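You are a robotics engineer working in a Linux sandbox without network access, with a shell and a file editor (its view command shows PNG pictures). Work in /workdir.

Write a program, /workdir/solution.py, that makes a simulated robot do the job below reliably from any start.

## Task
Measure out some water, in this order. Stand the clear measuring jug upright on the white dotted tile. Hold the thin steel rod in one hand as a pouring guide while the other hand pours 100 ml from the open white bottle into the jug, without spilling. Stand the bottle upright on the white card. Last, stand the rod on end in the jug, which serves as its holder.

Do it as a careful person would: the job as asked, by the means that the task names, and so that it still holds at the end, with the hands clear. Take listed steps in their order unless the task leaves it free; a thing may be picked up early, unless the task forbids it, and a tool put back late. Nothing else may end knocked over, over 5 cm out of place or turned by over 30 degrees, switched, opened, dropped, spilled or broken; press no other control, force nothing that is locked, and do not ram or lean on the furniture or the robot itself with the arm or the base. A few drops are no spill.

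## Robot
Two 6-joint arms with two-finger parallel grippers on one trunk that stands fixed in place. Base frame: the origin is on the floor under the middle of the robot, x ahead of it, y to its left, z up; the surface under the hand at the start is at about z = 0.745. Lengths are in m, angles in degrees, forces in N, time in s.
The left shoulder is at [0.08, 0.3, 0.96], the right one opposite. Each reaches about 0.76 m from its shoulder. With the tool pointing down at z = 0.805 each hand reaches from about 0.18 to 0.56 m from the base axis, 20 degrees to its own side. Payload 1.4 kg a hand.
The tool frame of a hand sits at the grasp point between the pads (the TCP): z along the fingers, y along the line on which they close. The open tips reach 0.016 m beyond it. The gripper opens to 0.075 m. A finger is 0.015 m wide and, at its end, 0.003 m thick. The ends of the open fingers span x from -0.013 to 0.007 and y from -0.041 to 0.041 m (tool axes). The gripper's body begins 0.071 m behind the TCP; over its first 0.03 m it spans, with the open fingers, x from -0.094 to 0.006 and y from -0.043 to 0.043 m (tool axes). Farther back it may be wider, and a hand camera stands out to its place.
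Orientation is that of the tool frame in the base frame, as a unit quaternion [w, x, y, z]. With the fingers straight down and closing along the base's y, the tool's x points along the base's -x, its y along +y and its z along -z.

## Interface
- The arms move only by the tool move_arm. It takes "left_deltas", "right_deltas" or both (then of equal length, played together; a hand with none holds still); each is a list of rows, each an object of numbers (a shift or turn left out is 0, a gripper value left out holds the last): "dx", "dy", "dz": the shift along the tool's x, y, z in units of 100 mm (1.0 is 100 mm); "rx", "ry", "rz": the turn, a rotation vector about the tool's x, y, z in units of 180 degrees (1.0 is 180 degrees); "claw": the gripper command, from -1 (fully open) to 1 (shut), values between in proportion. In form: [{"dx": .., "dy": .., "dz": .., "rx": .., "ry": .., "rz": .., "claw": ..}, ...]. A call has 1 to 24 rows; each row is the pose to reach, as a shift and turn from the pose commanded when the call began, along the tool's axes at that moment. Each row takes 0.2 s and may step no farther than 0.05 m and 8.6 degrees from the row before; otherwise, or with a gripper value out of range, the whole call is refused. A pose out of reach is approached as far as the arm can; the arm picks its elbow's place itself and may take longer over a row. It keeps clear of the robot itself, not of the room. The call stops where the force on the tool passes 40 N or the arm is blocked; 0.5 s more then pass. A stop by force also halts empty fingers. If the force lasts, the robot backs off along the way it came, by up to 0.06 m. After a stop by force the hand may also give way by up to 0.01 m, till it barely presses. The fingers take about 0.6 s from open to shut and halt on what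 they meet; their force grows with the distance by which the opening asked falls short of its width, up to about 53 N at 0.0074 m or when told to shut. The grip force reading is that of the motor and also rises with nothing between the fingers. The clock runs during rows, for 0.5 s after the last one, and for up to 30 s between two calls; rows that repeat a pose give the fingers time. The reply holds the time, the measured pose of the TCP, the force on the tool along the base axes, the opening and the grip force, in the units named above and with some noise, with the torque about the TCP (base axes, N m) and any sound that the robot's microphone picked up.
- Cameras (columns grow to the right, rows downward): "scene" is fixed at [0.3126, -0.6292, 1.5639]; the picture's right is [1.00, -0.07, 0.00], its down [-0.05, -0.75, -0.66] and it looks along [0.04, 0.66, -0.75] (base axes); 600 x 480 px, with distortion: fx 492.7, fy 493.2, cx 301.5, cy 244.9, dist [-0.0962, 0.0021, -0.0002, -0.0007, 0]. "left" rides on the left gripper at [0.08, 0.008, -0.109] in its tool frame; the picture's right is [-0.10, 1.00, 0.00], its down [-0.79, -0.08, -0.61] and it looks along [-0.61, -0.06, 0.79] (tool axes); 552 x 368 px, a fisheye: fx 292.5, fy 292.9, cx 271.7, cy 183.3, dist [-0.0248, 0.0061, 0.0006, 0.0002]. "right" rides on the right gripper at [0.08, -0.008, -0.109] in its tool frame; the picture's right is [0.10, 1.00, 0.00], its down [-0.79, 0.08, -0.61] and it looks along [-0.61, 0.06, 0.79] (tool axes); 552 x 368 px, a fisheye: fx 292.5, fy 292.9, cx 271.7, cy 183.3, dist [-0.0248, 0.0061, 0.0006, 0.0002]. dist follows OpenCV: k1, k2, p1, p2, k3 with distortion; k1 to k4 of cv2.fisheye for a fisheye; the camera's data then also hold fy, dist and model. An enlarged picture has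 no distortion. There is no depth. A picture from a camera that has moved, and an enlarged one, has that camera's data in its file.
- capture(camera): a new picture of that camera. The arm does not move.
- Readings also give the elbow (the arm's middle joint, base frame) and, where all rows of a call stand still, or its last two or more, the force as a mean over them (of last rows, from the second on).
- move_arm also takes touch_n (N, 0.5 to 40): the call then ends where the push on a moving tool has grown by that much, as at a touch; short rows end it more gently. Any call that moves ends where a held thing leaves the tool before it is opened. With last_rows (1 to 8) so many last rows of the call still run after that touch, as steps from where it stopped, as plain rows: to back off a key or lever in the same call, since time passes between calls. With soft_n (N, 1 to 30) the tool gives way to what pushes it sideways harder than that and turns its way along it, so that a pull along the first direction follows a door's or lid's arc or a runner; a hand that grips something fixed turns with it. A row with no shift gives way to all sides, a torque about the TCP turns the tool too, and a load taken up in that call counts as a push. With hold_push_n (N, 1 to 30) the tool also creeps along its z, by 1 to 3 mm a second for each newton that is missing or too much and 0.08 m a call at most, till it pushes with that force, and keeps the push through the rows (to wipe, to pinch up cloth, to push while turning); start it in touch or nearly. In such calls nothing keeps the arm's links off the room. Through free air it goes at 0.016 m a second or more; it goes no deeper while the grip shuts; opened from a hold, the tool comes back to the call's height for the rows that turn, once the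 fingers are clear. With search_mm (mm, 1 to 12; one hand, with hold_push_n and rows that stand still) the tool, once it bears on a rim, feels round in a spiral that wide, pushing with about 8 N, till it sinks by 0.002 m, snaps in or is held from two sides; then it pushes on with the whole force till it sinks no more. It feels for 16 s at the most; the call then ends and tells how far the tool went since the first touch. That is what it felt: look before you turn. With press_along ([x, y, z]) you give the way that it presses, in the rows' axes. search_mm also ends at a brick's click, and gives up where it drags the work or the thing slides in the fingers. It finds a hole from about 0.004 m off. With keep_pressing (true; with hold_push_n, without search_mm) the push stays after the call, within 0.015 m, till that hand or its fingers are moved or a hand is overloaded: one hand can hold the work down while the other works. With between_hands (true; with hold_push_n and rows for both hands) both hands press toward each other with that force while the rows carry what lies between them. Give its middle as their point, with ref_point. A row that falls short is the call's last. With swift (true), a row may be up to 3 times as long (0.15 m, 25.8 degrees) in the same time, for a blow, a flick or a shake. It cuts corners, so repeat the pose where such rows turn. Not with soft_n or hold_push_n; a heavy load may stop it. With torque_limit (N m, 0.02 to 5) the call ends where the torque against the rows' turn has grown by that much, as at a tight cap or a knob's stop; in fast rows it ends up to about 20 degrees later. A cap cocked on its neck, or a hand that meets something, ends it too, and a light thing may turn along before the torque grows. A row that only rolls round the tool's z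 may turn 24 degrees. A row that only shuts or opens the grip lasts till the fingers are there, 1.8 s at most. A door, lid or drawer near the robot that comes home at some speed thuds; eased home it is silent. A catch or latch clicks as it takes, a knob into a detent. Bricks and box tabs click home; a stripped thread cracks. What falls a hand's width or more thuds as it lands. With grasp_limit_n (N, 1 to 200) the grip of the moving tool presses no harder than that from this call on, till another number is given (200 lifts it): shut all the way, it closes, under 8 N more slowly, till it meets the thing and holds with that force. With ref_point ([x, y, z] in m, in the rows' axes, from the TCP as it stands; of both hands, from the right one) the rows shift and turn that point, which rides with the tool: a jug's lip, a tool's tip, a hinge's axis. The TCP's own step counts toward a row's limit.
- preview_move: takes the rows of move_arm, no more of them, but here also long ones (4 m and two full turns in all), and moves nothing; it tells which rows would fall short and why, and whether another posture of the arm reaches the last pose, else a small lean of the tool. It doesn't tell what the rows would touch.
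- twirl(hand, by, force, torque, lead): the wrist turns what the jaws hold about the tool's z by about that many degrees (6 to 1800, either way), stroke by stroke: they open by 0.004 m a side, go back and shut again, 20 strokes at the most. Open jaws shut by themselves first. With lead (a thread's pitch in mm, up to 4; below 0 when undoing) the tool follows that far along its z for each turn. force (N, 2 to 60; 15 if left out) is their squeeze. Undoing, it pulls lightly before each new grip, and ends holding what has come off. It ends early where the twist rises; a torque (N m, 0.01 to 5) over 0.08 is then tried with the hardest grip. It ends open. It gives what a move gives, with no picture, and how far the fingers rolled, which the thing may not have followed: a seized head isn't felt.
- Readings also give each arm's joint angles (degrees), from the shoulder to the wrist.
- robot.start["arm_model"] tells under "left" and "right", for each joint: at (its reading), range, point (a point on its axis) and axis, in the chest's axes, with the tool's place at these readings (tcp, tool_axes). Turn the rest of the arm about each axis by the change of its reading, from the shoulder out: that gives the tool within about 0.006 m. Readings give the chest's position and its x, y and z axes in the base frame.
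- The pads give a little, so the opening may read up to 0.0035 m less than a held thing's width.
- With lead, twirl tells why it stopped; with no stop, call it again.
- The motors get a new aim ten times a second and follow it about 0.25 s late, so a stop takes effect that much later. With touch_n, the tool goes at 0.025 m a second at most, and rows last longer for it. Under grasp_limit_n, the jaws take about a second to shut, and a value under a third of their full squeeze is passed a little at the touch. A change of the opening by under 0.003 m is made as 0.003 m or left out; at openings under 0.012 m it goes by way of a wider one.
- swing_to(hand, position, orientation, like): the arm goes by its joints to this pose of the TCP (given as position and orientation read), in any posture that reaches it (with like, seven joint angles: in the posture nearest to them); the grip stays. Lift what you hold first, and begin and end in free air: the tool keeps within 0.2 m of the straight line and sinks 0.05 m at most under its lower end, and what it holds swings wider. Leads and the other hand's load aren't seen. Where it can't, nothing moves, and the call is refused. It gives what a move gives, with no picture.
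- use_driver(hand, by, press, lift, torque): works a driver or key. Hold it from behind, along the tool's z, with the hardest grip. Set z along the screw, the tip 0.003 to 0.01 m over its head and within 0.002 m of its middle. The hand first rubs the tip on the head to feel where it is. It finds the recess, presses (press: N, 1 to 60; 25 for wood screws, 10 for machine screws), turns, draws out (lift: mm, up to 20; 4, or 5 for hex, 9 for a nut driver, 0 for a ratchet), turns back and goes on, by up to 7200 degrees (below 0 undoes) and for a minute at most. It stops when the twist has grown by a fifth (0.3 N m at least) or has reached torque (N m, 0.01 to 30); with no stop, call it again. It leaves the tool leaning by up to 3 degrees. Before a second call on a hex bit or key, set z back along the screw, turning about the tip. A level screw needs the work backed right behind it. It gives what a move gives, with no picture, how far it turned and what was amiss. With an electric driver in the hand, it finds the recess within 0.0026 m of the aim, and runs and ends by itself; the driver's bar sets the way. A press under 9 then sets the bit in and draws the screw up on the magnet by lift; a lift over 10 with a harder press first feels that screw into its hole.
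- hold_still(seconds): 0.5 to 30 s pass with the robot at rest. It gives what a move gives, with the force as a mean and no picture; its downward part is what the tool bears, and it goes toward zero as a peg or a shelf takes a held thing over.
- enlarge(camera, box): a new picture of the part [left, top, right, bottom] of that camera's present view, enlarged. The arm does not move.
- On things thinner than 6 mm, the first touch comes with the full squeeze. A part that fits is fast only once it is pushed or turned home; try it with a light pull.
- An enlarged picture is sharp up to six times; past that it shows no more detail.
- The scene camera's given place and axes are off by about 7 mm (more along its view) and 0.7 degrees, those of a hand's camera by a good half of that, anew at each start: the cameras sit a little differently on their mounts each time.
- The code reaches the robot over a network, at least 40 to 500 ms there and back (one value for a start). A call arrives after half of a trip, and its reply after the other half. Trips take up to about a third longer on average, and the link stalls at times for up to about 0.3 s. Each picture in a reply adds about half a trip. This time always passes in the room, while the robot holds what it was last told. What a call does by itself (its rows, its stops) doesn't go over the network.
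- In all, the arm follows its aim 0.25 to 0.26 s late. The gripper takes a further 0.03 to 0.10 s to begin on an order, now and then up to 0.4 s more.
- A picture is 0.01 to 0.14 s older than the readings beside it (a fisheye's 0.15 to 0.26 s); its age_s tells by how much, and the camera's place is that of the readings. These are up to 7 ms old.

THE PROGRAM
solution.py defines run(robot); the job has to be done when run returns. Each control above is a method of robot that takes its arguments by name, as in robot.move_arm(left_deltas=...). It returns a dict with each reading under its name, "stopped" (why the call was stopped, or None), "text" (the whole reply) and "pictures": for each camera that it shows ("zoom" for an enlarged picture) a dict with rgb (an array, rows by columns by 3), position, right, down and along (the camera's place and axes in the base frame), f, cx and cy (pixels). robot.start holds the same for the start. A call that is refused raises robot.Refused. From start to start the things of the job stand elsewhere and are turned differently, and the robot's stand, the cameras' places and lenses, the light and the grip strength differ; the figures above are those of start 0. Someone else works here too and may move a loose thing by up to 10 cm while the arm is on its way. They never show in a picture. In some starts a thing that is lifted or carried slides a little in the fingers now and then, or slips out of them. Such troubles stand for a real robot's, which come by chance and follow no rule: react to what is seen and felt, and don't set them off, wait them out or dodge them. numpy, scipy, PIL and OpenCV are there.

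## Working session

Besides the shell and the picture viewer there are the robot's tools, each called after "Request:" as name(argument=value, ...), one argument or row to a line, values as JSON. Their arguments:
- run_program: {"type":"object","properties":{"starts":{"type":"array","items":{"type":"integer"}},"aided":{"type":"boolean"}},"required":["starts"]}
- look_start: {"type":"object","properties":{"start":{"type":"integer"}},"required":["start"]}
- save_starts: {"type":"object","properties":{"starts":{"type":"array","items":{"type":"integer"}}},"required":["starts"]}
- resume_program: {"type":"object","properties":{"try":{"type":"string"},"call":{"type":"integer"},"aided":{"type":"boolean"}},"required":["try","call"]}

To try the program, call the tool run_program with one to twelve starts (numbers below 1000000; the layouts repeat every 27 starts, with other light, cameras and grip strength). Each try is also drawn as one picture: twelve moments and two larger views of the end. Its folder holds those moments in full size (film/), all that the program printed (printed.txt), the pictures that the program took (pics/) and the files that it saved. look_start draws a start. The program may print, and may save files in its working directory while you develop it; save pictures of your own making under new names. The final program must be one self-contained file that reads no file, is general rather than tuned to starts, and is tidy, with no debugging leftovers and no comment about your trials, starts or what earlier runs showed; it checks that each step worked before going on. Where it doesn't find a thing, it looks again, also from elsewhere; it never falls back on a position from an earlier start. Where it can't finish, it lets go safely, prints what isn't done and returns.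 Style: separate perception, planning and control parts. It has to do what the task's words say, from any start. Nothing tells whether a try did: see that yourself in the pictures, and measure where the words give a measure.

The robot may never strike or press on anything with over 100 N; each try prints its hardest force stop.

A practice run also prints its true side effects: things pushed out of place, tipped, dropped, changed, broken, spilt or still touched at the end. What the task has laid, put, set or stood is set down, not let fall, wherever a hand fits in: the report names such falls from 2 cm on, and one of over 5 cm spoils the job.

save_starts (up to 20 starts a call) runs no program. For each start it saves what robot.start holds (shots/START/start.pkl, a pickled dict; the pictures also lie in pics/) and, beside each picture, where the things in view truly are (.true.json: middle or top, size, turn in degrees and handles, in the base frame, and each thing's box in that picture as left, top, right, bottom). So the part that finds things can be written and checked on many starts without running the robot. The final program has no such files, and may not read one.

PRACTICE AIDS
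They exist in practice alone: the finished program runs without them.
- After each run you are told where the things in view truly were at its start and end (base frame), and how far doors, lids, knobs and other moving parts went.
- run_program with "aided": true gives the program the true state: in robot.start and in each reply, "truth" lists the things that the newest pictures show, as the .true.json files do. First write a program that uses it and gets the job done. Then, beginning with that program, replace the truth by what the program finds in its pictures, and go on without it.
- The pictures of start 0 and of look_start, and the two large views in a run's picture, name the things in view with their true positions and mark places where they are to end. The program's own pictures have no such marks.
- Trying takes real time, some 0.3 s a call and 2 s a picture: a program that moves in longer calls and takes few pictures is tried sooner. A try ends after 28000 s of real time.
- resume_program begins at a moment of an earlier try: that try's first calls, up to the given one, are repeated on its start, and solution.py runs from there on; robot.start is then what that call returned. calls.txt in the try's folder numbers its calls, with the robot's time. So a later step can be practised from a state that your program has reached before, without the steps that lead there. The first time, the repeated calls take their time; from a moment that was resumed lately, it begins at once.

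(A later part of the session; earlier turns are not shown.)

```bash
cd /workdir && cat src/60_task.py | head -420
```

```text
# ======================================================================================
# The job
# ======================================================================================

WANTED = 100.0  # millilitres
LAST_SIPS = 25.0  # for the last millilitres the bottle is tipped only for a moment at a time
READY_TILT = rad(50)  # no water runs yet
TRIES = 5


class Job(Cell):
    def __init__(self, robot):
        super().__init__(robot)
        self.depth = 0.0  # of the water in the jug
        self.tilt = READY_TILT  # the bottle can be tipped this far before more water runs
        self.steps = {self.get_bearings: "finding the things",
                      self.stand_jug: "standing the jug on the tile",
                      self.pour_water: "pouring the water along the rod",
                      self.stand_bottle: "standing the bottle on the card",
                      self.stand_rod: "standing the rod in the jug"}
        self.done = set()

    def work(self):
        """Do the steps in their order, each till it has worked or has gone wrong too often."""
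        failures, troubled = dict.fromkeys(self.steps, 0), False
        while len(self.done) < len(self.steps) and max(failures.values()) < TRIES:
            step = next(step for step in self.steps if step not in self.done)
            try:
                if troubled:
                    self.recover()
                troubled = False
                step()
                self.done.add(step)
            except Trouble as trouble:
                print(f"Trouble in {self.steps[step]}: {trouble}.")
                failures[step] += 1
                troubled = True

    def finish(self):
        """Put down whatever is still in hand, and tell what is not done."""
        for arm in self.arms[::-1] * 2:
            try:
                self.recover()
                if arm.held:
                    self.put_back(arm)
                self.park(arm)
            except Trouble as trouble:
                print(f"Trouble in clearing the {arm.name} hand: {trouble}.")
        for step, words in self.steps.items():
            if step not in self.done:
                print(f"Not done: {words}.")
        print(f"The jug holds about {jug_volume(self.depth):.0f} ml.")

    # ---------------------------------------------------------------- the jug

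    def plan_jug(self):
        """The arm that is to move the jug, and its grasp."""
        plans = [(plan_jug_grasp(self.space(arm, ["jug"], alone=True), self.scene["jug"], self.scene.place("tile")), arm)
                 for arm in self.arms]
        plans = [(plan[0] + 0.3 * (arm is self.left), arm, plan[1]) for plan, arm in plans if plan]
        if not plans:
            raise Trouble("neither hand can take the jug to the tile")
        return max(plans, key=lambda plan: plan[0])[1:]

    def take_jug(self):
        if "jug" not in self.scene.poses:
            self.search("jug")
        looker = self.plan_jug()[0]
        self.locate("jug", looker)
        arm, grasp = self.plan_jug()
        self.park(self.other(arm))
        self.take(arm, "jug", self.scene["jug"] @ grasp)
        self.lift(arm)
        return arm

    def jug_off_tile(self):
        return norm(self.scene.place("jug") - self.scene.place("tile"))

    def stand_jug(self):
        for arm in self.arms:
            if arm.held not in (None, "jug"):
                self.put_back(arm)
                self.park(arm)
        arm = next((arm for arm in self.arms if arm.held), None) or self.take_jug()
        helper, place = self.other(arm), self.scene.place("tile")
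        pose = self.carry(arm, place)
        self.locate_tile(helper)
        self.park(helper)
        if norm(self.scene.place("tile") - place) > 0.008:
            raise Trouble("the tile has been moved")
        self.check_hold(arm)
        self.set_down(arm, pose)
        self.locate("jug", arm)
        self.park(arm)
        if self.jug_off_tile() > 0.012:
            raise Trouble("the jug does not stand in the middle of the tile")

    def check_jug(self, arm):
        """Make sure that the jug still stands on the tile."""
        self.locate("jug", arm)
        if self.jug_off_tile() > 0.018:
            self.done.discard(self.stand_jug)
            raise Trouble("the jug no longer stands on the tile")

    # ---------------------------------------------------------------- the pouring

    def take_rod(self):
        """Pick the rod up so that it points along the fingers."""
        arm = self.left
        for _ in range(3):
            self.locate("rod", arm)
            tools = plan_rod_raising(self.space(arm, ["rod"]), self.scene["rod"])
            if tools is not None:
                break
            self.shift_rod()
        else:
            raise Trouble("there is no room to raise the rod")
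        self.take(arm, "rod", tools[0], LIGHT_GRIP)
        arm.in_hand = ROD_IN_LINE
        arm.glide(*tools[1:], step=0.012, swing=rad(4))
        arm.settle(0.002, 2)
        arm.grip(0)
        if self.lift(arm) < 0.8 * GOOD_MATCH["rod"] or tilt_of(inverse(ROD_IN_LINE) @ arm.in_hand) > rad(20):
            self.put_back(arm)
            raise Trouble("the rod did not swing into line")

    def shift_rod(self):
        arm = self.left
        plan = plan_rod_shift(self.space(arm, ["rod"]), self.scene)
        if plan is None:
            raise Trouble("the rod cannot be picked up")
        pinch, tool, way = plan
        self.take(arm, "rod", pinch)
        arm.glide(raised(pinch, CARRY), *way)
        self.set_down(arm, raised(tool, 0.002) @ arm.in_hand)

    def holds_rod_in_line(self):
        if self.left.held and tilt_of(self.left.in_hand) < rad(120):
            self.put_back(self.left)
        return bool(self.left.held)

    def plan_pours(self, bottle_in_hand):
        guiding, pouring = (self.space(arm, ["bottle"], alone=True) for arm in self.arms)
        dots = apply(self.scene.dots(), TILE_DOTS)
        dots = dots[norm(dots - self.scene.place("jug")) < 0.04]
        return guided_pours(guiding, pouring, self.scene["jug"], bottle_in_hand, self.left.in_hand, dots)

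    def take_bottle(self, to_pour):
        arm = self.right
        self.locate("card", arm)
        self.locate("bottle", arm)
        tools = bottle_grasps(self.space(arm, ["bottle"]), self.scene["bottle"], self.scene.place("card"))
        for ways in (4, 1) if to_pour else (0,):
            for tool in tools:
                if not ways or len(self.plan_pours(inverse(tool) @ self.scene["bottle"])) >= ways:
                    self.take(arm, "bottle", tool)
                    return self.lift(arm)
        raise Trouble("there is no grasp of the bottle that would do")

    def choose_pour(self):
        """The pour, the pose of the hand with the rod, and the way by which the bottle gets there."""
        left, right = self.left, self.right
        for pour, turned, guide in self.plan_pours(right.in_hand):
            waiting = self.space(left).as_obstacle(left.model.solve(backed(guide, ROD_ENTRY)))
            way = self.space(right, alone=True).with_obstacles(waiting).level_way(right.aim, pour.bottle(0.0) @ inverse(turned))
            if way:
                right.in_hand = turned
                return pour, guide, way
        self.put_back(right)
        raise Trouble("there is no way to pour")

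    def line_up(self):
        """Bring the rod into the jug's mouth and the bottle beside the jug. Returns the pour."""
        left, right, jug = self.left, self.right, self.scene["jug"]
        pour, guide, way = self.choose_pour()
        ready = left.model.solve(backed(guide, ROD_ENTRY))
        self.go(left, ready)
        if not still_there("jug", [left.look()], self.scene):
            self.check_jug(left)
            if apart("jug", self.scene["jug"], jug) > 0.006:
                raise Trouble("the jug has been moved")
            self.go(left, ready)
        right.glide(*way)
        self.check_hold(right)
        left.glide(guide)
        left.settle()
        left.relax()
        return pour

    @property
    def missing(self):
        return WANTED - jug_volume(self.depth)

    def tip(self, pour, tilt):
        arm = self.right
        start = tilt_of(arm.aim @ arm.in_hand)
        arm.glide(*pour.bottle(np.linspace(start, tilt, 2 + int(abs(tilt - start) / rad(3)))[1:]) @ inverse(arm.in_hand), swing=rad(3))

    def read_level(self, gauge, picture):
        """Wait till the water in the jug is calm, and note its depth. Returns whether it could be seen."""
        readings = []
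        for count in range(14):
            self.link.wait(2)
            reading = gauge.measure(picture())
            if reading is not None:
                readings.append(reading)
                depth = gauge.level(readings, count < 11)
                if depth is not None:
                    self.depth = depth
                    return True
        return False

    def dose(self, pour):
        """Tip the bottle further by portions, which get smaller as the jug fills."""
        left, right = self.left, self.right
        self.tip(pour, READY_TILT)
        right.settle()
        self.check_hold(right)
        wide = left.look()

        def picture():
            return left.zoom(wide, ring(self.scene.place("jug"), 0.06))

        gauge = WaterGauge(picture(), self.scene.dots(), self.scene["jug"], self.depth)
        if gauge.usable.sum() < 10:
            raise Trouble("too few of the tile's dots show through the jug")
        self.tilt = max(READY_TILT, self.tilt - rad(3))
        while self.tilt < POUR_TILTS[-1]:
            if not (left.has("rod") and right.has("bottle")):
                raise Trouble("a hand has lost its hold")
            missing = self.missing
            if missing > LAST_SIPS:
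                self.tilt = tilt_to_pour(self.tilt, min(0.6 * missing, 35))
                self.tip(pour, self.tilt)
            elif missing > 2.5:
                self.tip(pour, tilt_to_pour(self.tilt, missing))
                self.tip(pour, self.tilt - rad(3))
            if not self.read_level(gauge, picture):
                self.tip(pour, self.tilt - rad(10))
                if not self.read_level(gauge, picture):
                    raise Trouble("the water's level is not to be seen")
            if missing <= 2.5 and self.missing < 3.5:
                return
            if missing <= LAST_SIPS:
                self.tilt = tilt_to_pour(self.tilt, max(missing - self.missing, 3))
        raise Trouble("the bottle has run dry")

    def pour_water(self):
        if not self.holds_rod_in_line():
            self.take_rod()
        if not self.right.held:
            self.take_bottle(True)
        pour = self.line_up()
        try:
            self.dose(pour)
        finally:
            self.tip(pour, 0.0)
            self.left.glide(backed(self.left.aim, ROD_ENTRY))

    # ---------------------------------------------------------------- the clearing up

    def stand_bottle(self):
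        arm = self.right
        if arm.held and not plan_set_down(self.space(arm), "bottle", arm.in_hand, arm.aim, self.scene.place("card")):
            self.put_back(arm)
        if not arm.held:
            self.take_bottle(False)
        pose = self.carry(arm, self.scene.place("card"))
        self.check_hold(arm)
        self.set_down(arm, pose)
        self.locate("bottle", arm)
        self.locate("card", arm)
        if (np.abs(apply(inverse(self.scene["card"]), self.scene.place("bottle"))[:2]) > CARD_HALF - 0.024).any():
            raise Trouble("the bottle does not stand on the card")

    def rod_stands_in_jug(self):
        for arm in self.arms:
            views = self.observe(arm, "jug", 2)
            self.park(arm)
            if views:
                jug = refit("jug", views, self.scene["jug"], 0.005)[0]
                rod, match = find_rod_in_jug(views, jug, self.scene["rod"])
                if match > GOOD_MATCH["rod"] and norm(rod[:3, 3] - jug[:3, 3]) < JUG_FOOT:
                    self.scene.poses.update(jug=jug, rod=rod)
                    return True
        return False

    def stand_rod(self):
        arm, helper = self.left, self.right
        if not self.holds_rod_in_line():
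            if "rod" in self.scene.poses and self.rod_stands_in_jug():
                return
            self.take_rod()
        self.park(arm)
        self.check_jug(helper)
        self.park(helper)
        plan = plan_rod_rest(self.space(arm), self.scene["jug"], arm.in_hand)
        if plan is None:
            raise Trouble("there is no way to stand the rod in the jug")
        above, inside = np.array(plan) @ arm.in_hand
        self.go(arm, arm.model.solve(plan[0]))
        self.check_hold(arm)
        if apart("rod", plan[0] @ arm.in_hand, above) > 0.012:
            raise Trouble("the rod has slid in the fingers")
        arm.glide(above @ inverse(arm.in_hand))
        arm.settle()
        arm.glide(raised(inside, CARRY) @ inverse(arm.in_hand), step=0.012)
        self.set_down(arm, inside, ROD_RELEASE)
        if not self.rod_stands_in_jug():
            raise Trouble("the rod is not to be seen in the jug")


def run(robot):
    job = Job(robot)
    job.work()
    job.finish()
```

```bash
cd /workdir && cat src/40_planning.py
```

```text
# ======================================================================================
# Planning: free space
# ======================================================================================

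# The arm as balls (x, y, z, radius) in the frames of its links.
LINK_BALLS = {1: [(0, 0, z, 0.038) for z in (0.1, 0.16, 0.22)],
              2: [(0, 0, 0, 0.05), (0.04, 0, 0.05, 0.045)] + [(x, 0, 0.06, 0.036) for x in (0.09, 0.14, 0.19, 0.245)],
              3: [(0.04, 0, 0.03, 0.035), (0.074, 0, 0.065, 0.04)]}
PALM_BALLS = ([(-0.044, 0, z, 0.032) for z in (-0.166, -0.135, -0.105)]
              + [(0.09, 0, -0.122, 0.023), (0.055, 0, -0.122, 0.01), (0.02, 0, -0.122, 0.01)]
              + [(x, y, -0.08, 0.019) for x in (-0.011, -0.044, -0.077) for y in (-0.027, 0, 0.027)])
FINGER_BALLS = [(0, 0.002, 0.01, 0.007), (-0.003, 0.004, -0.002, 0.009), (-0.006, 0.006, -0.016, 0.012),
                (-0.006, 0.011, -0.036, 0.014), (-0.027, 0.008, -0.03, 0.014), (-0.006, 0.014, -0.055, 0.016),
                (-0.035, 0.014, -0.052, 0.016), (-0.06, 0.016, -0.052, 0.013), (-0.085, 0.018, -0.053, 0.011)]


def hand_balls(gap):
    return np.array(PALM_BALLS + [(x, side * (gap / 2 + y), z, r) for side in (-1, 1) for x, y, z, r in FINGER_BALLS])


def arm_balls(frames, hand):
    """Centres (..., n, 3) and radii of the balls that stand for the arm and for the hand with its load."""
    centres, radii = [], []
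    for link, balls in [*LINK_BALLS.items(), (5, hand)]:
        balls, frame = np.array(balls, float), frames[..., link, :, :]
        centres.append(balls[:, :3] @ np.swapaxes(frame[..., :3, :3], -1, -2) + frame[..., None, :3, 3])
        radii.append(balls[:, 3])
    return np.concatenate(centres, -2), np.concatenate(radii)


def block(low, high):
    """An obstacle is a function that gives the distance of points from it."""
    middle, half = (np.array(high) + low) / 2, (np.array(high) - low) / 2

    def distance(points):
        out = np.abs(points - middle) - half
        return norm(np.maximum(out, 0)) + np.minimum(out.max(-1), 0)
    return distance


def post(place, radius, top):
    def distance(points):
        out = np.stack([norm(points[..., :2] - place[:2]) - radius, points[..., 2] - top], -1)
        return norm(np.maximum(out, 0)) + np.minimum(out.max(-1), 0)
    return distance


def cluster(balls):
    centres, radii = balls[:, :3], balls[:, 3]

    def distance(points):
        square = (points ** 2).sum(-1)[..., None] - 2 * points @ centres.T + (centres ** 2).sum(-1)
        return (np.sqrt(np.maximum(square, 0)) - radii).min(-1)
    return distance


def shell(pose, outline):
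    """A thin wall that comes from turning an outline of (radius, height) points about the z axis."""
    back, starts, steps = inverse(pose), outline[:-1], np.diff(outline, axis=0)

    def distance(points):
        local = apply(back, points)
        off = np.stack([norm(local[..., :2]), local[..., 2]], -1)[..., None, :] - starts
        share = np.clip((off * steps).sum(-1) / (steps ** 2).sum(-1), 0, 1)
        return norm(off - share[..., None] * steps).min(-1)
    return distance


def widened(obstacle, margin):
    return lambda points: obstacle(points) - margin


def bench_top(points):
    return points[..., 2] - BENCH


def furniture(bench_edge):
    """The robot's stand and mast, and the wall and the wall cupboard behind the bench's front edge."""
    return [block([-0.08, -0.44, 0], [0.175, 0.44, 0.86]), post(np.array([-0.047, 0]), 0.035, 2.0),
            block([bench_edge + 0.44, -2, 0], [2, 2, 2]), block([bench_edge + 0.2, -0.08, 1.145], [2, 2, 2])]


def obstacles(scene, without=()):
    out = [bench_top, *furniture(scene.bench_edge)]
    for name, pose in scene.poses.items():
        if name in without:
            continue
        if name == "jug":
            out += [shell(pose, JUG_OUTLINE), cluster(placed(pose, JUG_FITTINGS))]
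        elif name == "bottle":
            out.append(widened(cluster(placed(pose, BOTTLE_BALLS)), 0.005))
        elif name == "rod":
            out.append(cluster(placed(pose, ROD_BALLS)))
        elif name in ("tile", "cap"):
            out.append(post(pose[:3, 3], 0.07 if name == "tile" else CAP_RADIUS, TILE_TOP))
    return out


def connect(start, goal, stops, free):
    """A way to the goal through one of the stops, or else two, along which each leg is free; or None."""
    early, late = [], []
    for stop in stops:
        leaves, arrives = free(start, stop), free(stop, goal)
        if leaves and arrives:
            return [stop, goal]
        early += [stop] * bool(leaves)
        late += [stop] * bool(arrives)
    return next(([first, second, goal] for first in early[:20] for second in late[:20] if free(first, second)), None)


def in_sight(eyes, targets, blockers):
    """For each eye and target, whether nothing lies between them."""
    share = np.linspace(0.04, 0.9, 24)[:, None]
    points = eyes[:, None, None] * share + np.asarray(targets)[:, None] * (1 - share)
    return np.min([blocker(points).min(-1) for blocker in blockers], 0) > 0.002


class Space:
    """What one arm, with a given hand and load, may do among obstacles."""

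    def __init__(self, model, hand, obstacles):
        self.model, self.hand, self.obstacles = model, hand, obstacles

    def clearance(self, joints):
        """Distance from the nearest obstacle; negative where the posture is out of reach."""
        joints = np.asarray(joints)
        reached = self.model.slack(joints) >= 0
        out = np.full(joints.shape[:-1], -1.0)
        if reached.any():
            frames = self.model.frames(joints[reached])
            centres, radii = arm_balls(frames, self.hand)
            # The base joint would have to race if the wrist came close to its axis.
            off_axis = (frames[:, 4, :3, 3] - frames[:, 0, :3, 3])[:, None] @ frames[:, 0, :3, :1]
            out[reached] = np.min([off_axis.ravel() - 0.07, self.from_own_arm(frames, centres[:, -len(self.hand):])]
                                  + [(obstacle(centres) - radii).min(-1) for obstacle in self.obstacles], 0)
        return out

    def from_own_arm(self, frames, centres):
        """Room between the hand's balls and the arm's foot and upper link."""
        upper = (centres - frames[:, 1, None, :3, 3]) @ frames[:, 1, :3, :3]
        upper[..., 2] -= np.clip(upper[..., 2], 0, 0.22)
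        return (np.minimum(norm(upper) - 0.052, post(self.model.base[:3, 3], 0.06, 1.0)(centres)) - self.hand[:, 3]).min(-1)

    def room(self, tools):
        """How much room there is at these poses of the tool, both from obstacles and from joint limits."""
        joints = self.model.solve(tools)
        return np.minimum(self.clearance(joints), 0.2 * self.model.slack(joints))

    def room_to_approach(self, tools, distance):
        return np.min([self.room(backed(tools, share * distance)) for share in (0, 0.5, 1)], 0)

    def with_hand(self, gap, load=np.empty((0, 4))):
        return Space(self.model, np.vstack([hand_balls(gap), load]), self.obstacles)

    def with_obstacles(self, *more):
        return Space(self.model, self.hand, [*self.obstacles, *more])

    def as_obstacle(self, joints):
        return cluster(np.c_[arm_balls(self.model.frames(joints), self.hand)])

    def level_way(self, start, goal, margin=0.012):
        """Poses of the tool that lead from start to goal, turning about the vertical only, or None."""
        ends = self.room(np.array([start, goal])) - 0.002

        def free(a, b):
            tools = line(a, b, 0.015, rad(6))
            allowed = [end + 0.1 * norm(tools[:, :3, 3] - at[:3, 3]) for end, at in zip(ends, (start, goal))]
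            return (self.room(tools) >= np.minimum(margin, np.minimum(*allowed))).all()

        if ends.min() < -0.02:
            return None
        if free(start, goal):
            return [goal]
        count = 1200
        spread = RANDOM.uniform(0.2, 1, (count, 1))
        away = spread * RANDOM.normal(size=(count, 3)) * [0.1, 0.1, 0.05]
        away[:, 2] = np.abs(away[:, 2])
        stops = shift(away) @ blend(start, goal, RANDOM.uniform(0, 1, count))
        stops[:, :3, :3] = (turn(Z, spread[:, 0] * RANDOM.normal(0, 0.5, count)) @ stops)[:, :3, :3]
        stops = stops[self.room(stops) >= margin + 0.002]
        detour = sum(norm(stops[:, :3, 3] - end[:3, 3]) for end in (start, goal)) + stops[:, 2, 3]
        return connect(start, goal, stops[np.argsort(detour)][:250], free)

    def route(self, start, goal, margin=0.025):
        """Joint postures that lead from start to goal, or None."""
        start = np.clip(start, JOINT_LOW + self.model.zeros + 1e-6, JOINT_HIGH + self.model.zeros - 1e-6)
        ends = self.clearance([start, goal]) - 0.002

        def free(a, b):
            joints = np.linspace(a, b, int(np.abs(b - a).max() / 0.04) + 2)
            allowed = [end + 0.04 * np.abs(joints - at).max(1) for end, at in zip(ends, (start, goal))]
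            return (self.clearance(joints) >= np.minimum(margin, np.minimum(*allowed))).all()

        if free(start, goal):
            return [goal]
        spread = RANDOM.uniform(0.1, 0.9, (500, 1))
        stops = start + (goal - start) * RANDOM.uniform(0, 1, (500, 1)) + spread * RANDOM.normal(size=(500, 6))
        stops = stops[self.clearance(stops) >= margin]
        stops = stops[np.argsort(norm(stops - start) + norm(stops - goal))]
        return connect(start, goal, stops, free)

    def viewpoints(self, target, radius, distances, elevations, margin=0.03):
        """Postures from which a ball round the target shows whole, beyond the fingertips."""
        count = 6000
        distance, elevation = RANDOM.uniform(*distances, count), RANDOM.uniform(*elevations, count)
        azimuth, spin = RANDOM.uniform(-math.pi, math.pi, (2, count))
        spare = np.maximum(rad(14) - radius / distance, 0)
        across, down = RANDOM.uniform(-0.4, 0.4, count), rad(-22) + spare * RANDOM.uniform(-1, 1, count)
        cameras = (tool_pose(target, azimuth, elevation, spin) @ shift(np.outer(-distance, UP))
                   @ turn(Y, -across) @ turn(X, down))
        joints = self.model.solve(cameras @ inverse(self.model.mount))
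        return joints[self.clearance(joints) >= margin]


def varied(postures, start, count):
    """Postures as unlike each other as may be, in an order that makes for short ways."""
    if not len(postures):
        return []
    chosen = [postures[norm(postures - start).argmin()]]
    weights = np.array([1, 1.5, 1.5, 1.2, 1.2, 0.6])
    while len(chosen) < count:
        chosen.append(postures[np.min([norm((postures - c) * weights) for c in chosen], 0).argmax()])
    tour = [start]
    while chosen:
        tour.append(chosen.pop(int(np.argmin([np.abs(c - tour[-1]).max() for c in chosen]))))
    return tour[1:]


def arm_views(model, postures, start, target, count):
    """Postures, each near the one before, from which the target is seen closely and from different sides."""
    rays = (model.tool(postures) @ model.mount)[:, :3, 3] - target
    chosen, apart = [], np.full(len(postures), rad(45))
    for _ in range(min(count, len(postures))):
        index = (4 * apart - 4 * norm(rays) - 2 * np.abs(unit(rays)[:, 2] - 0.8) - 0.4 * np.abs(postures - start).max(1)).argmax()
        apart = np.minimum(apart, np.arccos(np.clip(unit(rays) @ unit(rays[index]), -1, 1)))
        start = postures[index]
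        chosen.append(start)
    return chosen
```

```bash
cd /workdir && cat src/44_moves.py
```

```text
# ======================================================================================
# Planning: the moves of the job
# ======================================================================================

CARRY = 0.028  # things are carried this far above what they stand on
OPENING = {"jug": 0.035, "bottle": FULL_GAP, "rod": 0.03}
WIDTH = {"jug": 0.008, "bottle": 2 * BOTTLE_RADIUS, "rod": 2 * ROD_RADIUS}
APPROACH = {"jug": 0.06, "bottle": 0.06, "rod": 0.06}
# The hand that guides has the rod nearly in line with its fingers; the bend lets it reach farther with the rod upright.
ROD_BEND = rad(15)
ROD_IN_LINE = shift(PAD_DEPTH * UP) @ turn(Y, math.pi + ROD_BEND) @ shift(-ROD_PINCH * UP)
ROD_ENTRY = 0.05  # the rod goes this far along its axis to come to the bottle's lip
ROD_RELEASE = 0.022  # the opening that lets go of it inside the jug
# Grasps of the bottle, the handiest first: pitch, height, roll.
BOTTLE_GRASPS = ((25, 0.08, 0), (20, 0.085, 0), (15, 0.09, 0), (30, 0.08, 0), (25, 0.085, 180), (35, 0.08, 180), (38, 0.072, 0))
POUR_TILTS = rad([0, 25, 45, 68, 83, 98])


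def best_first(scores, count):
    """Indices of the best scores, as far as they are positive."""
    order = np.argsort(-scores.ravel())[:count]
    return [np.unravel_index(k, scores.shape) for k in order if scores.flat[k] > 0]


def liking(room, wish, ample=0.025):
    """Score that is positive where there is any room, and weighs more room against other wishes."""
    return np.where(room > 0.002, 1 + np.minimum(room, ample) / ample + 0.1 * wish, 0)


def loaded(space, name, in_hand):
    return space.with_hand(WIDTH[name], placed(in_hand, BALLS[name]))


def plan_jug_grasp(space, jug, target):
    """Score and pose (in the jug's frame) of the best pinch on the rim that can take the jug to the target."""
    angle, side, pitch = grid(rad(np.r_[-135:-44:15, 45:136:15]), (-1, 1), rad([30, 45, 60, 75, 90]))
    height = JUG_HEIGHT - 0.015
    grasps = (turn(Z, angle) @ shift([jug_radius(height), 0, height]) @ turn(Y, JUG_TAPER)
              @ tool_pose([0, 0, 0], side * math.pi / 2, pitch))
    room = space.with_hand(OPENING["jug"]).room_to_approach(jug @ grasps, APPROACH["jug"])
    found = []
    for index in best_first(liking(room, pitch - np.abs(np.cos(angle))), 30):
        plan = plan_set_down(space, "jug", inverse(grasps[index]), raised(jug, CARRY) @ grasps[index], target, False)
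        if plan:
            found.append((plan[0] + liking(room[index], pitch[index] - abs(math.cos(angle[index]))), grasps[index]))
    for score, grasp in sorted(found, key=lambda entry: -entry[0])[:6]:
        if plan_set_down(space, "jug", inverse(grasp), raised(jug, CARRY) @ grasp, target):
            return score, grasp
    return None


def plan_set_down(space, name, in_hand, start, target, with_way=True):
    """Score, final pose of the tool and the way to above it, for standing a held thing on the target."""
    yaws = rad(np.arange(-180, 180, 7.5))
    tools = shift(target) @ turn(Z, yaws) @ inverse(in_hand)
    carrying = loaded(space, name, in_hand)
    room = np.minimum(space.with_hand(OPENING[name]).room_to_approach(tools, APPROACH[name]),
                      carrying.room(raised(tools, CARRY)))
    # The jug's handle is to point away from where the bottle will pour.
    wish = np.minimum(3 * np.cos(yaws - rad(90)), 0.5) if name == "jug" else 0
    scores = liking(room, wish - norm(difference(tools, start)[0]), 0.02)
    for index in best_first(scores, 8)[::2]:
        way = carrying.level_way(start, raised(tools[index], CARRY)) if with_way else []
        if way is not None:
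            return scores[index], tools[index], way
    return None


def rod_pinch(rods, pitch, roll, along=ROD_PINCH):
    """Tool that pinches the rod, pitched towards its foot, with the fingers closing level."""
    azimuth = np.arctan2(-rods[..., 1, 2], -rods[..., 0, 2])
    return backed(tool_pose(rods[..., :3, 3] + along * rods[..., :3, 2], azimuth, pitch, roll), PAD_DEPTH)


def rod_raising(rods, pitch, roll, count):
    """Poses of the tool that swing a loosely pinched rod into line with the fingers.

    The rod's foot stays on the bench while its other end is lifted and the hand then tips over.
    """
    rise, slope = rad(42) + ROD_BEND * np.array([roll == 0, roll != 0])
    stage = np.linspace(0, 2, count)
    rises, pitches = np.interp(stage, [0, 1, 2], [0, rad(42), rise]), np.interp(stage, [0, 1, 2], [pitch, math.pi / 2, slope])
    lifted = rods[..., None, :, :] @ shift([ROD_FOOT, 0, 0]) @ turn(Y, -rises) @ shift([-ROD_FOOT, 0, 0])
    return rod_pinch(lifted, pitches, roll)


def room_to_pinch(space, tools):
    """The room for pinching the lying rod, for which the fingertips go down to the bench."""
    above = space.with_hand(OPENING["rod"]).room_to_approach(raised(tools, 0.014), APPROACH["rod"])
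    return np.minimum(above, 0.2 * space.model.slack(space.model.solve(tools)))


def room_to_raise(space, rods, pitch, roll):
    tools = rod_raising(rods, pitch, roll, 7)
    after = np.concatenate([tools[..., 1:, :, :], raised(tools[..., -1:, :, :], CARRY)], -3)
    return np.minimum(room_to_pinch(space, tools[..., 0, :, :]), space.with_hand(WIDTH["rod"]).room(after).min(-1))


ROD_GRASPS = list(zip(*grid(rad([90, 78, 102]), (0, math.pi))))


def plan_rod_raising(space, rod):
    """Poses of the tool from the pinch to the raised rod, or None if there is no room for that where it lies."""
    scores = np.array([liking(room_to_raise(space, rod, pitch, roll) - 0.003, -8 * abs(pitch - math.pi / 2), 0.008)
                       for pitch, roll in ROD_GRASPS])
    return rod_raising(rod, *ROD_GRASPS[scores.argmax()], 25) if scores.max() > 0 else None


def plan_rod_shift(space, scene):
    """Pinch on the rod, and the way to a place on the bench where there is room to raise it; or None."""
    rod = scene["rod"]
    x, y, yaw = grid(scene.bench_edge + np.arange(0.08, 0.32, 0.04), np.arange(0.05, 0.42, 0.04), rad(np.arange(0, 360, 20)))
    places = lying_rod(np.c_[x, y], yaw)
    room = np.maximum(*(room_to_raise(space, places, math.pi / 2, roll) for roll in (0, math.pi)))
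    ends = places[:, None] @ np.array([(0, 0, 0, 1), (0, 0, ROD_LENGTH, 1)])[:, :, None]
    room = np.where(ends[:, :, 0, 0].min(1) > scene.bench_edge + 0.05, room, 0)
    grasps = list(zip(*grid(rad([90, 78, 102, 66, 114]), (0, math.pi), (0.07, 0.04, 0.1, ROD_PINCH))))
    rooms = np.array([room_to_pinch(space, rod_pinch(rod, *grasp)) for grasp in grasps])
    for (choice,) in best_first(liking(rooms, -np.arange(len(grasps)) / 10, 0.012), 10):
        pinch, tools = rod_pinch(rod, *grasps[choice]), rod_pinch(places, *grasps[choice])
        carrying = loaded(space, "rod", inverse(pinch) @ rod)
        spin, way = difference(tools, pinch)
        fits = np.min([room, room_to_pinch(space, tools), carrying.room(raised(tools, 0.012))], 0)
        for index in best_first(liking(fits - 0.006, -norm(spin) - 8 * norm(way), 0.004), 10):
            way = carrying.level_way(raised(pinch, CARRY), raised(tools[index], CARRY))
            if way:
                return pinch, tools[index], way
    return None


def plan_rod_rest(space, jug, in_hand):
    """Poses of the tool with the rod over the jug's mouth, and standing inside it, about to lean on the wall; or None."""
    carrying, opened = loaded(space, "rod", in_hand), space.with_hand(ROD_RELEASE)
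    bearing, gap, spin = grid(rad(np.arange(0, 360, 10)), (0.01, 0.014, 0.02), rad(np.arange(0, 360, 15)))
    for margin, lean in zip(*grid((0.006, 0.003), rad([11, 15, 19, 23, 26, 29]))):
        out = JUG_RIM - ROD_RADIUS - gap - (JUG_HEIGHT - JUG_FLOOR) * np.tan(lean)
        tools = leaning_rod(jug[:3, 3] + out[:, None] * heading(bearing), bearing, lean) @ turn(Z, spin) @ inverse(in_hand)
        room = np.minimum(opened.room_to_approach(tools, APPROACH["rod"]), carrying.room(raised(tools, CARRY)))
        for (index,) in best_first((room >= margin) * (1 + room - 2 * gap), 30):
            for more, inward in zip(*grid(rad([0, 10, 20, 30]), (0.08, 0.04, 0))):
                mouth = jug[:3, 3] + (JUG_HEIGHT + 0.012) * UP + (out[index] - inward * more) * heading(bearing[index])
                entry = leaning_rod(mouth, bearing[index], lean + more) @ turn(Z, spin[index]) @ inverse(in_hand)
                if carrying.room(entry) > 2 * margin and carrying.room(line(entry, raised(tools[index], CARRY))).min() > margin - 0.001:
                    return entry, tools[index]
    return None


@dataclass
class Pour:
    """How the bottle is tipped over the jug."""
    mouth: np.ndarray  # the middle of the jug's mouth
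    bearing: float  # the way in which the bottle points
    back: float  # how far its lip stays short of the middle

    def bottle(self, tilt):
        """The bottle's pose at this tilt; upright, it stands off beside the jug."""
        rise = np.interp(tilt, rad([0, 40, 68]), [0.01, 0.025, 0])
        clear = (self.height + rise) * np.sin(tilt) - (BOTTLE_RADIUS - BOTTLE_LIP + 0.012)
        back = np.maximum(JUG_RIM - clear / np.maximum(np.cos(tilt), 1e-3), self.back)
        return (shift(self.mouth) @ turn(Z, self.bearing) @ shift(np.stack([-back, 0 * back, self.height + rise], -1))
                @ turn(Y, tilt) @ shift([-BOTTLE_LIP, 0, -BOTTLE_HEIGHT]))

    @property
    def height(self):
        return (BOTTLE_RADIUS - BOTTLE_LIP + 0.012 + (JUG_RIM - self.back) * math.cos(rad(68))) / math.sin(rad(68))

    @property
    def lip(self):
        return self.mouth + self.height * UP - self.back * heading(self.bearing)


def pours(space, jug, in_hand):
    """Ways of pouring, best first: score, the pour, and the bottle's pose in the hand turned about its axis to suit."""
    carrying, found = loaded(space, "bottle", in_hand), []
    across = math.atan2(*inverse(in_hand)[1::-1, 2])
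    spins = rad(np.arange(-90, 91, 7.5))
    turned = in_hand @ turn(Z, across - spins + math.pi / 2)
    for bearing, back in zip(*grid(rad(np.arange(40, 171, 10)), (-0.012, 0.003, 0.018))):
        pour = Pour(jug[:3, 3] + JUG_HEIGHT * UP, bearing, back)
        room = carrying.room(pour.bottle(POUR_TILTS)[:, None] @ inverse(turned))
        scores = liking(room.min(0), -np.abs(spins - rad(20)), 0.012)
        found += [(scores[index], pour, turned[index]) for index in best_first(scores, 2)]
    return sorted(found, key=lambda entry: -entry[0])


def dots_in_sight(model, tools, dots, blockers):
    """How many of the tile's dots the hand's camera sees from these poses of the tool."""
    cameras = tools @ model.mount
    local = (dots - cameras[:, None, :3, 3]) @ cameras[:, :3, :3]
    in_picture = (np.abs(np.arctan2(local[..., :2], local[..., 2:])) < rad([46, 32])).all(-1)
    return (in_picture & in_sight(cameras[:, :3, 3], dots, blockers)).sum(-1)


def guide_pose(pour, slant, veer, spin, below):
    """The rod just before the lip, with so much of it below, slanting so that the water falls onto it."""
    frame = shift(pour.lip + (ROD_RADIUS + 0.003) / np.cos(slant)[..., None] * heading(pour.bearing))
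    return frame @ turn(Z, pour.bearing + veer) @ turn(Y, slant) @ turn(Z, spin) @ shift(np.outer(-below, UP))


def plan_guide(space, pouring, pour, bottle_in_hand, rod_in_hand, dots):
    """Score and pose of the hand that holds the rod to the bottle's lip and sees the dots under the jug."""
    slant, veer, spin, below = grid(rad([18, 26, 34, 42]), rad([-36, -18, 0, 18, 36]), rad(np.arange(0, 360, 15)), (0.084, 0.096))
    rods = guide_pose(pour, slant, veer, spin, below)
    tools = rods @ inverse(rod_in_hand)
    bottles = pour.bottle(POUR_TILTS)
    others = [pouring.as_obstacle(joints) for joints in pouring.model.solve(bottles @ inverse(bottle_in_hand))]
    room = loaded(space, "rod", rod_in_hand).room_to_approach(tools, ROD_ENTRY)
    good = np.flatnonzero(room > 0.002)
    if len(good):
        room[good] = np.minimum(room[good], space.with_hand(WIDTH["rod"]).with_obstacles(*others).room(tools[good]))
    found = []
    for index in best_first(liking(room, -8 * slant - np.abs(veer), 0.007), 40):
        blockers = [others[3], others[-1], cluster(placed(rods[index], ROD_BALLS)),
                    cluster(placed(tools[index], hand_balls(WIDTH["rod"])[len(PALM_BALLS):]))]
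        seen = dots_in_sight(space.model, tools[index][None], dots, blockers)[0]
        if seen >= 14:
            found.append((liking(room[index], seen / 5 - 8 * slant[index] - abs(veer[index]), 0.007), tools[index]))
    return max(found, key=lambda entry: entry[0], default=None)


def guided_pours(guiding, pouring, jug, bottle_in_hand, rod_in_hand, dots):
    """Plans, best first: the pour, the bottle's pose in the hand turned to suit it, and the pose of the hand with the rod."""
    plans = []
    for score, pour, turned in pours(pouring, jug, bottle_in_hand)[:40]:
        guide = plan_guide(guiding, loaded(pouring, "bottle", turned), pour, turned, rod_in_hand, dots)
        if guide:
            plans.append((score + guide[0], pour, turned, guide[1]))
        if len(plans) >= 8:
            break
    return [plan[1:] for plan in sorted(plans, key=lambda plan: -plan[0])]


def bottle_grasps(space, bottle, card):
    """Poses of the tool that grip the bottle, first those that are best for standing it on the card."""
    yaws, plans = rad(np.arange(-180, 180, 5)), []
    for rank, (pitch, height, roll) in enumerate(BOTTLE_GRASPS):
        grasp = tool_pose(height * UP, 0, rad(pitch), rad(roll))
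        tools = shift(bottle[:3, 3]) @ turn(Z, yaws) @ grasp
        room = space.with_hand(FULL_GAP).room_to_approach(tools, APPROACH["bottle"])
        joints = np.nan_to_num(space.model.solve(tools))
        scores = liking(room, -np.abs(joints[:, 4]) - 0.7 * rank, 0.015)
        if scores.max() > 0:
            tool = tools[scores.argmax()]
            can_put = plan_set_down(space, "bottle", inverse(grasp), raised(tool, CARRY), card, False)
            plans.append((scores.max() + (can_put[0] if can_put else -1), tool))
    return [tool for _, tool in sorted(plans, key=lambda plan: -plan[0])]


def bottle_holds(tilts):
    """Millilitres that the bottle can hold at these tilts."""
    heights = np.arange(0.003, BOTTLE_HEIGHT, 0.002)
    radii = np.interp(heights, [0.126, 0.163], [BOTTLE_RADIUS - 0.001, BOTTLE_LIP - 0.001])
    level = ((BOTTLE_HEIGHT - heights) / np.tan(np.asarray(tilts))[..., None] - BOTTLE_LIP + 0.001) / radii
    level = np.clip(level, -1, 1)
    return 1e6 * 0.002 * (radii ** 2 * (np.arccos(-level) + level * np.sqrt(1 - level ** 2))).sum(-1)


def tilt_to_pour(tilt, millilitres):
    """The tilt at which a bottle that is brim-full at this tilt has lost so much."""
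    tilts = np.linspace(rad(30), POUR_TILTS[-1], 200)
    return float(np.interp(millilitres - bottle_holds(tilt), -bottle_holds(tilts), tilts))
```

```bash
cd /workdir && cat src/25_things.py src/36_finding.py
```

```text
# ======================================================================================
# The things. Each has its frame at the middle of its foot, with z upward when it stands.
# ======================================================================================

BENCH, BENCH_DEPTH, NEAREST_BENCH = 0.745, 0.42, 0.18
TILE_TOP = BENCH + 0.016
CARD_TOP = BENCH + 0.002
CARD_HALF = np.array([0.0635, 0.038])
CAP_RADIUS = 0.018

# The jug's x axis points to its handle.
JUG_HEIGHT, JUG_FLOOR, JUG_FOOT, JUG_RIM = 0.145, 0.003, 0.0495, 0.06
JUG_TAPER = math.atan2(JUG_RIM - JUG_FOOT, JUG_HEIGHT)
JUG_OUTLINE = np.array([(0, 0), (JUG_FOOT, 0), (JUG_RIM, JUG_HEIGHT)])
JUG_FITTINGS = np.array([(-0.06, 0, 0.136, 0.012), (0.068, 0, 0.133, 0.011), (0.082, 0, 0.133, 0.011)]
                        + [(0.094, 0, z, 0.012) for z in np.linspace(0.038, 0.128, 7)])

BOTTLE_HEIGHT, BOTTLE_RADIUS, BOTTLE_LIP = 0.188, 0.034, 0.014
BOTTLE_BALLS = np.array([(0, 0, z, 0.035) for z in np.linspace(0.035, 0.124, 5)]
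                        + [(0, 0, 0.15, 0.022), (0, 0, 0.172, 0.018)]
                        + [(0.024 * math.cos(a), 0.024 * math.sin(a), 0.011, 0.011) for a in np.arange(8) * math.pi / 4])

# The rod's foot is its thick end.
ROD_LENGTH, ROD_FOOT, ROD_RADIUS = 0.15, 0.009, 0.0055
ROD_PINCH, PAD_DEPTH = 0.13, 0.0095  # where along it the rod is pinched, and how far beyond the TCP
ROD_BALLS = np.array([(0, 0, z, 0.01 if z < 0.03 else 0.0065) for z in np.linspace(0.007, 0.145, 18)])


def jug_radius(height):
    return JUG_FOOT + height * math.tan(JUG_TAPER)


JUG_BALLS = np.vstack([JUG_FITTINGS, [(*point, 0.012) for z in (0.012, 0.05, 0.09, 0.133)
                                      for point in ring([0, 0, z], jug_radius(z) - 0.01, 14)]])
HEIGHTS = {"jug": JUG_HEIGHT, "bottle": BOTTLE_HEIGHT, "rod": ROD_LENGTH}
BALLS = {"jug": JUG_BALLS, "bottle": BOTTLE_BALLS, "rod": ROD_BALLS}


def lying_rod(middle, yaw):
    """Pose of the rod on the bench, with its thin end towards the yaw."""
    pose = turn(Z, yaw) @ shift([0, 0, BENCH + 0.0074]) @ turn(Y, rad(91.6)) @ shift([0, 0, -ROD_LENGTH / 2])
    pose[..., :2, 3] += np.asarray(middle)[..., :2]
    return pose


def leaning_rod(place, bearing, lean):
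    """Pose of the rod on the floor of a jug whose foot is level with this place, leaning towards the bearing."""
    return shift(place + JUG_FLOOR * UP) @ turn(Z, bearing) @ shift([ROD_FOOT, 0, 0]) @ turn(Y, lean) @ shift([-ROD_FOOT, 0, 0])


def middle_of(name, pose):
    return apply(pose, HEIGHTS.get(name, 0) / 2 * UP)


def apart(name, pose, other):
    return norm(middle_of(name, pose) - middle_of(name, other))


def placed(pose, balls):
    return np.c_[apply(pose, balls[:, :3]), balls[:, 3]]


@dataclass
class Scene:
    """Where things were last seen."""
    bench_edge: float = NEAREST_BENCH
    poses: dict = field(default_factory=dict)

    def __getitem__(self, name):
        return self.poses[name]

    def place(self, name):
        return self.poses[name][:3, 3]

    def dots(self):
        return self.poses["tile"] @ shift(-TILE_MIDDLE)

    def landing(self, name, pose):
        """Where a thing comes to rest if it falls straight down from this pose."""
        if name == "rod":
            return lying_rod(middle_of(name, pose), math.atan2(pose[1, 2], pose[0, 2]))
        over_tile = norm((pose[:3, 3] - self.place("tile"))[:2]) < 0.045
        return shift([*pose[:2, 3], TILE_TOP if over_tile else BENCH]) @ turn(Z, yaw_of(pose))


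# ======================================================================================
# Perception: finding the things on the bench
# ======================================================================================

SHAPES = {
    "jug": Lathe(((JUG_FOOT, 0, JUG_RIM - 0.0005, JUG_HEIGHT, 14),),
                 ((JUG_RIM - 0.0005, JUG_HEIGHT + 0.0005, 24, True), (0.0475, 0.0045, 12, True), (0.05, 0.001, 6, False))),
    "bottle": Lathe(((BOTTLE_RADIUS, 0.01, BOTTLE_RADIUS, 0.124, 10), (0.032, 0.131, 0.018, 0.158, 4)),
                    (*((BOTTLE_RADIUS, height, 8, False) for height in (0.004, 0.038, 0.103, 0.113)),
                     (0.0177, 0.1705, 5, False), (0.0137, BOTTLE_HEIGHT, 10, True))),
    "rod": Lathe(((ROD_FOOT, 0.001, ROD_FOOT, 0.022, 6), (ROD_FOOT, 0.022, ROD_RADIUS, 0.03, 3),
                  (ROD_RADIUS, 0.03, ROD_RADIUS, 0.148, 16)), ((ROD_FOOT, 0, 10, True), (0.005, ROD_LENGTH, 6, True))),
    "card": Rectangle(CARD_HALF),
}
JUG_HANDLE = ((Lathe(((0.0058, 0.03, 0.0072, 0.12, 14),)), shift([0.0945, 0, 0]), 0.75),
              (Lathe(((0.008, 0.063, 0.008, 0.085, 5),)), shift([0, 0, 0.133]) @ turn(Y, math.pi / 2), 0.25))
JUG_SCALE = rad(-83)
GOOD_MATCH = {"jug": 0.2, "bottle": 0.3, "rod": 0.3, "card": 0.4}


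class Map:
    """A grid of points on the bench, and what the pictures show there."""

    def __init__(self, low, high, step):
        x, y = np.meshgrid(np.arange(low[0], high[0], step), np.arange(low[1], high[1], step), indexing="ij")
        self.points, self.step = np.stack([x, y, BENCH + 0 * x], -1), step

    def layers(self, views, height=0.0):
        """For each view: the logarithm of its colours on the grid, levelled, and where they can be used."""
        for view in views:
            pixels = view.project(self.points + height * UP)
            colour, usable = np.log(sample(view.rgb.astype(np.float32), pixels) + 12), view.usable(pixels)
            if usable.any():
                yield colour - np.median(colour[usable], 0), usable

    def colours(self, views, height=0.0):
        """The median over the views, which leaves out what stands above the bench."""
        stack = np.sort([np.where(usable[..., None], colour, np.inf) for colour, usable in self.layers(views, height)], 0)
        middle = np.maximum(np.isfinite(stack).sum(0) - 1, 0) // 2
        return np.nan_to_num(np.take_along_axis(stack, middle[None], 0)[0], posinf=0.0)

    def bar(self, yaw, half_length, half_width):
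        """Filter that takes the mean over a turned rectangle."""
        points = np.abs(sheet(turn(Z, -yaw), 0.11, self.step)[..., :2])
        return np.clip(([half_length, half_width] - points) / self.step + 0.5, 0, 1).prod(-1).T

    def mean(self, image, weights):
        return cv2.filter2D(image.astype(np.float32), -1, weights / weights.sum(), borderType=cv2.BORDER_CONSTANT)

    def apart_from(self, scene, names):
        radii = {"tile": 0.065, "card": 0.05, "bottle": 0.05, "jug": 0.05, "cap": 0.03}
        clear = np.ones(self.points.shape[:2], bool)
        for name in set(names) & set(scene.poses):
            clear &= norm(self.points[..., :2] - scene.place(name)[:2]) > radii[name]
        return clear

    def peaks(self, score, count, apart=0.04):
        """Grid indices of the best places, some way from each other."""
        score = score.copy()
        for _ in range(count):
            index = np.unravel_index(score.argmax(), score.shape)
            yield index
            score[norm(self.points - self.points[index]) < apart] = -np.inf


def bench_map(scene, step):
    return Map((scene.bench_edge, -0.42), (scene.bench_edge + BENCH_DEPTH + 0.02, 0.55), step)


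def find_bench_edge(views):
    """Where the dark floor gives way to the bench, or None."""
    area = Map((0.12, -0.15), (0.5, 0.35), 0.004)
    profile = np.median(np.exp(area.colours(views).mean(2)), 1)
    rise = ndimage.gaussian_filter1d(profile, 2, order=1) / profile[-15:].mean()
    return area.points[rise.argmax(), 0, 0] if rise.max() > 0.03 else None


def white_patches(views, scene, count):
    """Places where the tile may be."""
    area = bench_map(scene, 0.005)
    light = area.colours(views, TILE_TOP - BENCH).mean(2)
    return [area.points[index] for index in area.peaks(blur(light, 4) - blur(light, 12), count, 0.09)]


def find_cap(views, scene):
    area = bench_map(scene, 0.004)
    colour = area.colours(views, 0.01)
    blue = blur(colour[..., 2] - colour[..., 0], 2) * area.apart_from(scene, ["bottle"])
    return shift(area.points[next(area.peaks(blue, 1))]) if blue.max() > 0.5 else None


def card_guesses(name, area, views, scene):
    yaws = rad(np.arange(0, 180, 10))
    light = area.colours(views).mean(2)
    scores = []
    for yaw in yaws:
        inner, outer = area.bar(yaw, *CARD_HALF), area.bar(yaw, *(CARD_HALF + 0.012))
        scores.append(area.mean(light, inner) - area.mean(light, outer - inner))
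    scores = np.array(scores) * area.apart_from(scene, ["tile"])
    return [raised(shift(area.points[i, j]), CARD_TOP - BENCH) @ turn(Z, yaws[scores[:, i, j].argmax()])
            for i, j in area.peaks(scores.max(0), 2)]


def rod_guesses(name, area, views, scene):
    yaws = rad(np.arange(0, 180, 5))
    edges, weight = 0.0, 1.0
    for colour, usable in area.layers(views, 0.005):
        light = blur(colour.mean(2), 0.7)
        dx, dy = np.gradient(light)
        usable = cv2.erode(usable.astype(np.uint8), np.ones((5, 5)))
        edges = edges + usable * (dx + 1j * dy) ** 2 / (dx * dx + dy * dy + 0.03 ** 2)
        weight = weight + usable
    on_bench = np.abs(area.points[..., 0] - scene.bench_edge - BENCH_DEPTH / 2) < BENCH_DEPTH / 2 - 0.012
    edges = edges / weight * on_bench * area.apart_from(scene, ["tile", "bottle"])
    if "card" in scene.poses:
        edges *= (np.abs(apply(inverse(scene["card"]), area.points)[..., :2]) > CARD_HALF + 0.008).any(-1)
    scores = []
    for yaw in yaws:
        along = -(edges * np.exp(-2j * yaw)).real
        inner, outer = area.bar(yaw, ROD_LENGTH / 2, 0.007), area.bar(yaw, ROD_LENGTH / 2 + 0.03, 0.007)
        scores.append(area.mean(along, inner) - 0.8 * area.mean(along, outer - inner))
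    scores = np.array(scores)
    return [lying_rod(area.points[i, j], yaws[scores[:, i, j].argmax()]) for i, j in area.peaks(scores.max(0), 3)]


def standing_guesses(name, area, views, scene):
    clear = area.apart_from(scene, ["tile", "bottle", "card"] if name == "jug" else ["tile"])
    scores = np.zeros(clear.shape)
    scores[clear] = outline_score(SHAPES[name], shift(area.points[clear]), views, 0.0025)
    return [shift(area.points[index]) for index in area.peaks(scores, 2)]


def scale_marks(views, pose, yaws):
    """How much red print shows on the jug's wall towards each of the yaws."""
    angles, heights = np.meshgrid(yaws, np.arange(0.012, 0.128, 0.001))
    points = apply(pose, jug_radius(heights)[..., None] * heading(angles) + heights[..., None] * UP)
    total, count = 0.0, 0.5
    for view in views:
        colour = np.log(view.rgb.astype(np.float32) + 12)
        red = blur(colour[..., 0] - colour[..., 1], 0.8)
        marks = np.clip(red - blur(red, 0.008 * view.focal[0] / norm(pose[:3, 3] - view.eye)) - 0.05, 0, 0.1)
        pixels = view.project(points)
        facing = (unit(view.eye - points) * (heading(angles) @ pose[:3, :3].T)).sum(-1)
        weight = view.usable(pixels) * np.clip(4 * facing, 0, 1)
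        total, count = total + weight * sample(marks, pixels), count + weight
    return ndimage.gaussian_filter1d((total / count).mean(0), len(yaws) / 24, mode="wrap")


def jug_turn(views, pose, before=None):
    """The jug's pose turned about its axis to match its handle and scale; in doubt, as it was before."""
    yaws = rad(np.arange(0, 360, 1.5))
    turned = pose @ turn(Z, yaws)
    scores = sum(share * outline_score(part, turned @ offset, views, 0.001) for part, offset, share in JUG_HANDLE)
    scores = scores + np.minimum(40 * scale_marks(views, pose, yaws + JUG_SCALE), 0.2)
    if before is not None:
        scores += 0.1 * np.exp(-(wrap(yaws + yaw_of(pose) - yaw_of(before)) / rad(15)) ** 2)
    return turned[scores.argmax()]


def refit(name, views, guess, reach):
    """Fit a thing that stands or lies on a level top; returns its pose and how well it matches."""
    if name != "rod":
        return fit(SHAPES[name], views, guess, [0, 0, 12 * reach * (name == "card"), reach, reach, 0])
    middle, yaw = middle_of(name, guess), math.atan2(guess[1, 2], guess[0, 2])
    frame = shift(middle) @ turn(Z, yaw)
    return max((fit(SHAPES[name], views, lying_rod(middle, way), [0, 0, 8 * reach, 1.5 * reach, reach / 2, 0], frame)
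                for way in (yaw, yaw + math.pi)), key=lambda found: found[1])


def find(name, views, scene):
    """The best match for a thing, round where it was last seen or else anywhere: its pose and how well it matches."""
    area, guesses = bench_map(scene, {"rod": 0.002, "card": 0.004}.get(name, 0.006)), []
    if name in scene.poses:
        near, reach = middle_of(name, scene[name]), 0.13 if name in ("jug", "bottle") else 0.22
        area = Map(np.maximum(near - reach, area.points[0, 0]), np.minimum(near + reach, area.points[-1, -1]), area.step)
        guesses.append(scene[name])
    wide = [view for view in views if view.fisheye is not None]
    guesses += {"rod": rod_guesses, "card": card_guesses}.get(name, standing_guesses)(name, area, wide, scene)
    return max((refit(name, views[::1 + len(views) // 12], guess, 0.01) for guess in guesses), key=lambda found: found[1])


def still_there(name, views, scene):
    """Whether the views bear out the place where a thing was last seen."""
    match = refit(name, views, scene[name], 0.003)[1]
    rival, rival_match = find(name, views, scene)
    return match > 0.7 * GOOD_MATCH[name] and not (rival_match > match + 0.04 and 0.01 < apart(name, rival, scene[name]) < 0.12)


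# How far a held thing may have turned and shifted about the pads; y is the line on which they close, z the thing's axis.
PLAY_IN_HAND = {"jug": [0.04, 0.08, 0.2, 0.004, 0.003, 0.008], "bottle": [0.02, 0.1, 0, 0.005, 0.002, 0.008],
                "rod": [0.03, 0.3, 0, 0.003, 0.002, 0.008]}


def find_in_hand(name, views, tool, guess):
    """Pose of a held thing in the tool frame, and how well it matches."""
    pose = tool @ guess
    frame = shift(apply(tool, PAD_DEPTH * UP))
    frame[:3, 2], frame[:3, 0] = pose[:3, 2], unit(np.cross(tool[:3, 1], pose[:3, 2]))
    frame[:3, 1] = np.cross(frame[:3, 2], frame[:3, 0])
    fits = [fit(SHAPES[name], views, pose @ shift(slide * UP), PLAY_IN_HAND[name], frame, 0.015)
            for slide in (0, 0, -0.008, -0.016, -0.026, 0.008)]
    found, match = max(fits, key=lambda entry: entry[1] - 2 * apart(name, entry[0], pose))
    return inverse(tool) @ found, match


def find_rod_in_jug(views, jug, guess):
    """The best match for a rod that stands on the jug's floor: its pose and how well it matches."""
    lean, bearing, out, veer = grid(rad(np.arange(0, 38, 4)), rad(np.arange(0, 360, 10)), np.arange(0, 0.04, 0.006),
                                    rad(np.arange(0, 360, 20)))
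    rods = leaning_rod(jug[:3, 3] + out[:, None] * heading(bearing + veer), bearing, lean)
    reach = norm((rods[:, :3, 3] + ROD_LENGTH * rods[:, :3, 2] - jug[:3, 3])[:, :2])
    rods = rods[(lean == 0) | (np.abs(reach - JUG_RIM + 0.009) < 0.005)]
    best = np.argsort(-outline_score(SHAPES["rod"], rods, views, 0.002))[:3]
    return max((fit(SHAPES["rod"], views, rod, [0.08, 0.08, 0, 0.008, 0.008, 0]) for rod in [guess, *rods[best]]),
               key=lambda found: found[1])
```

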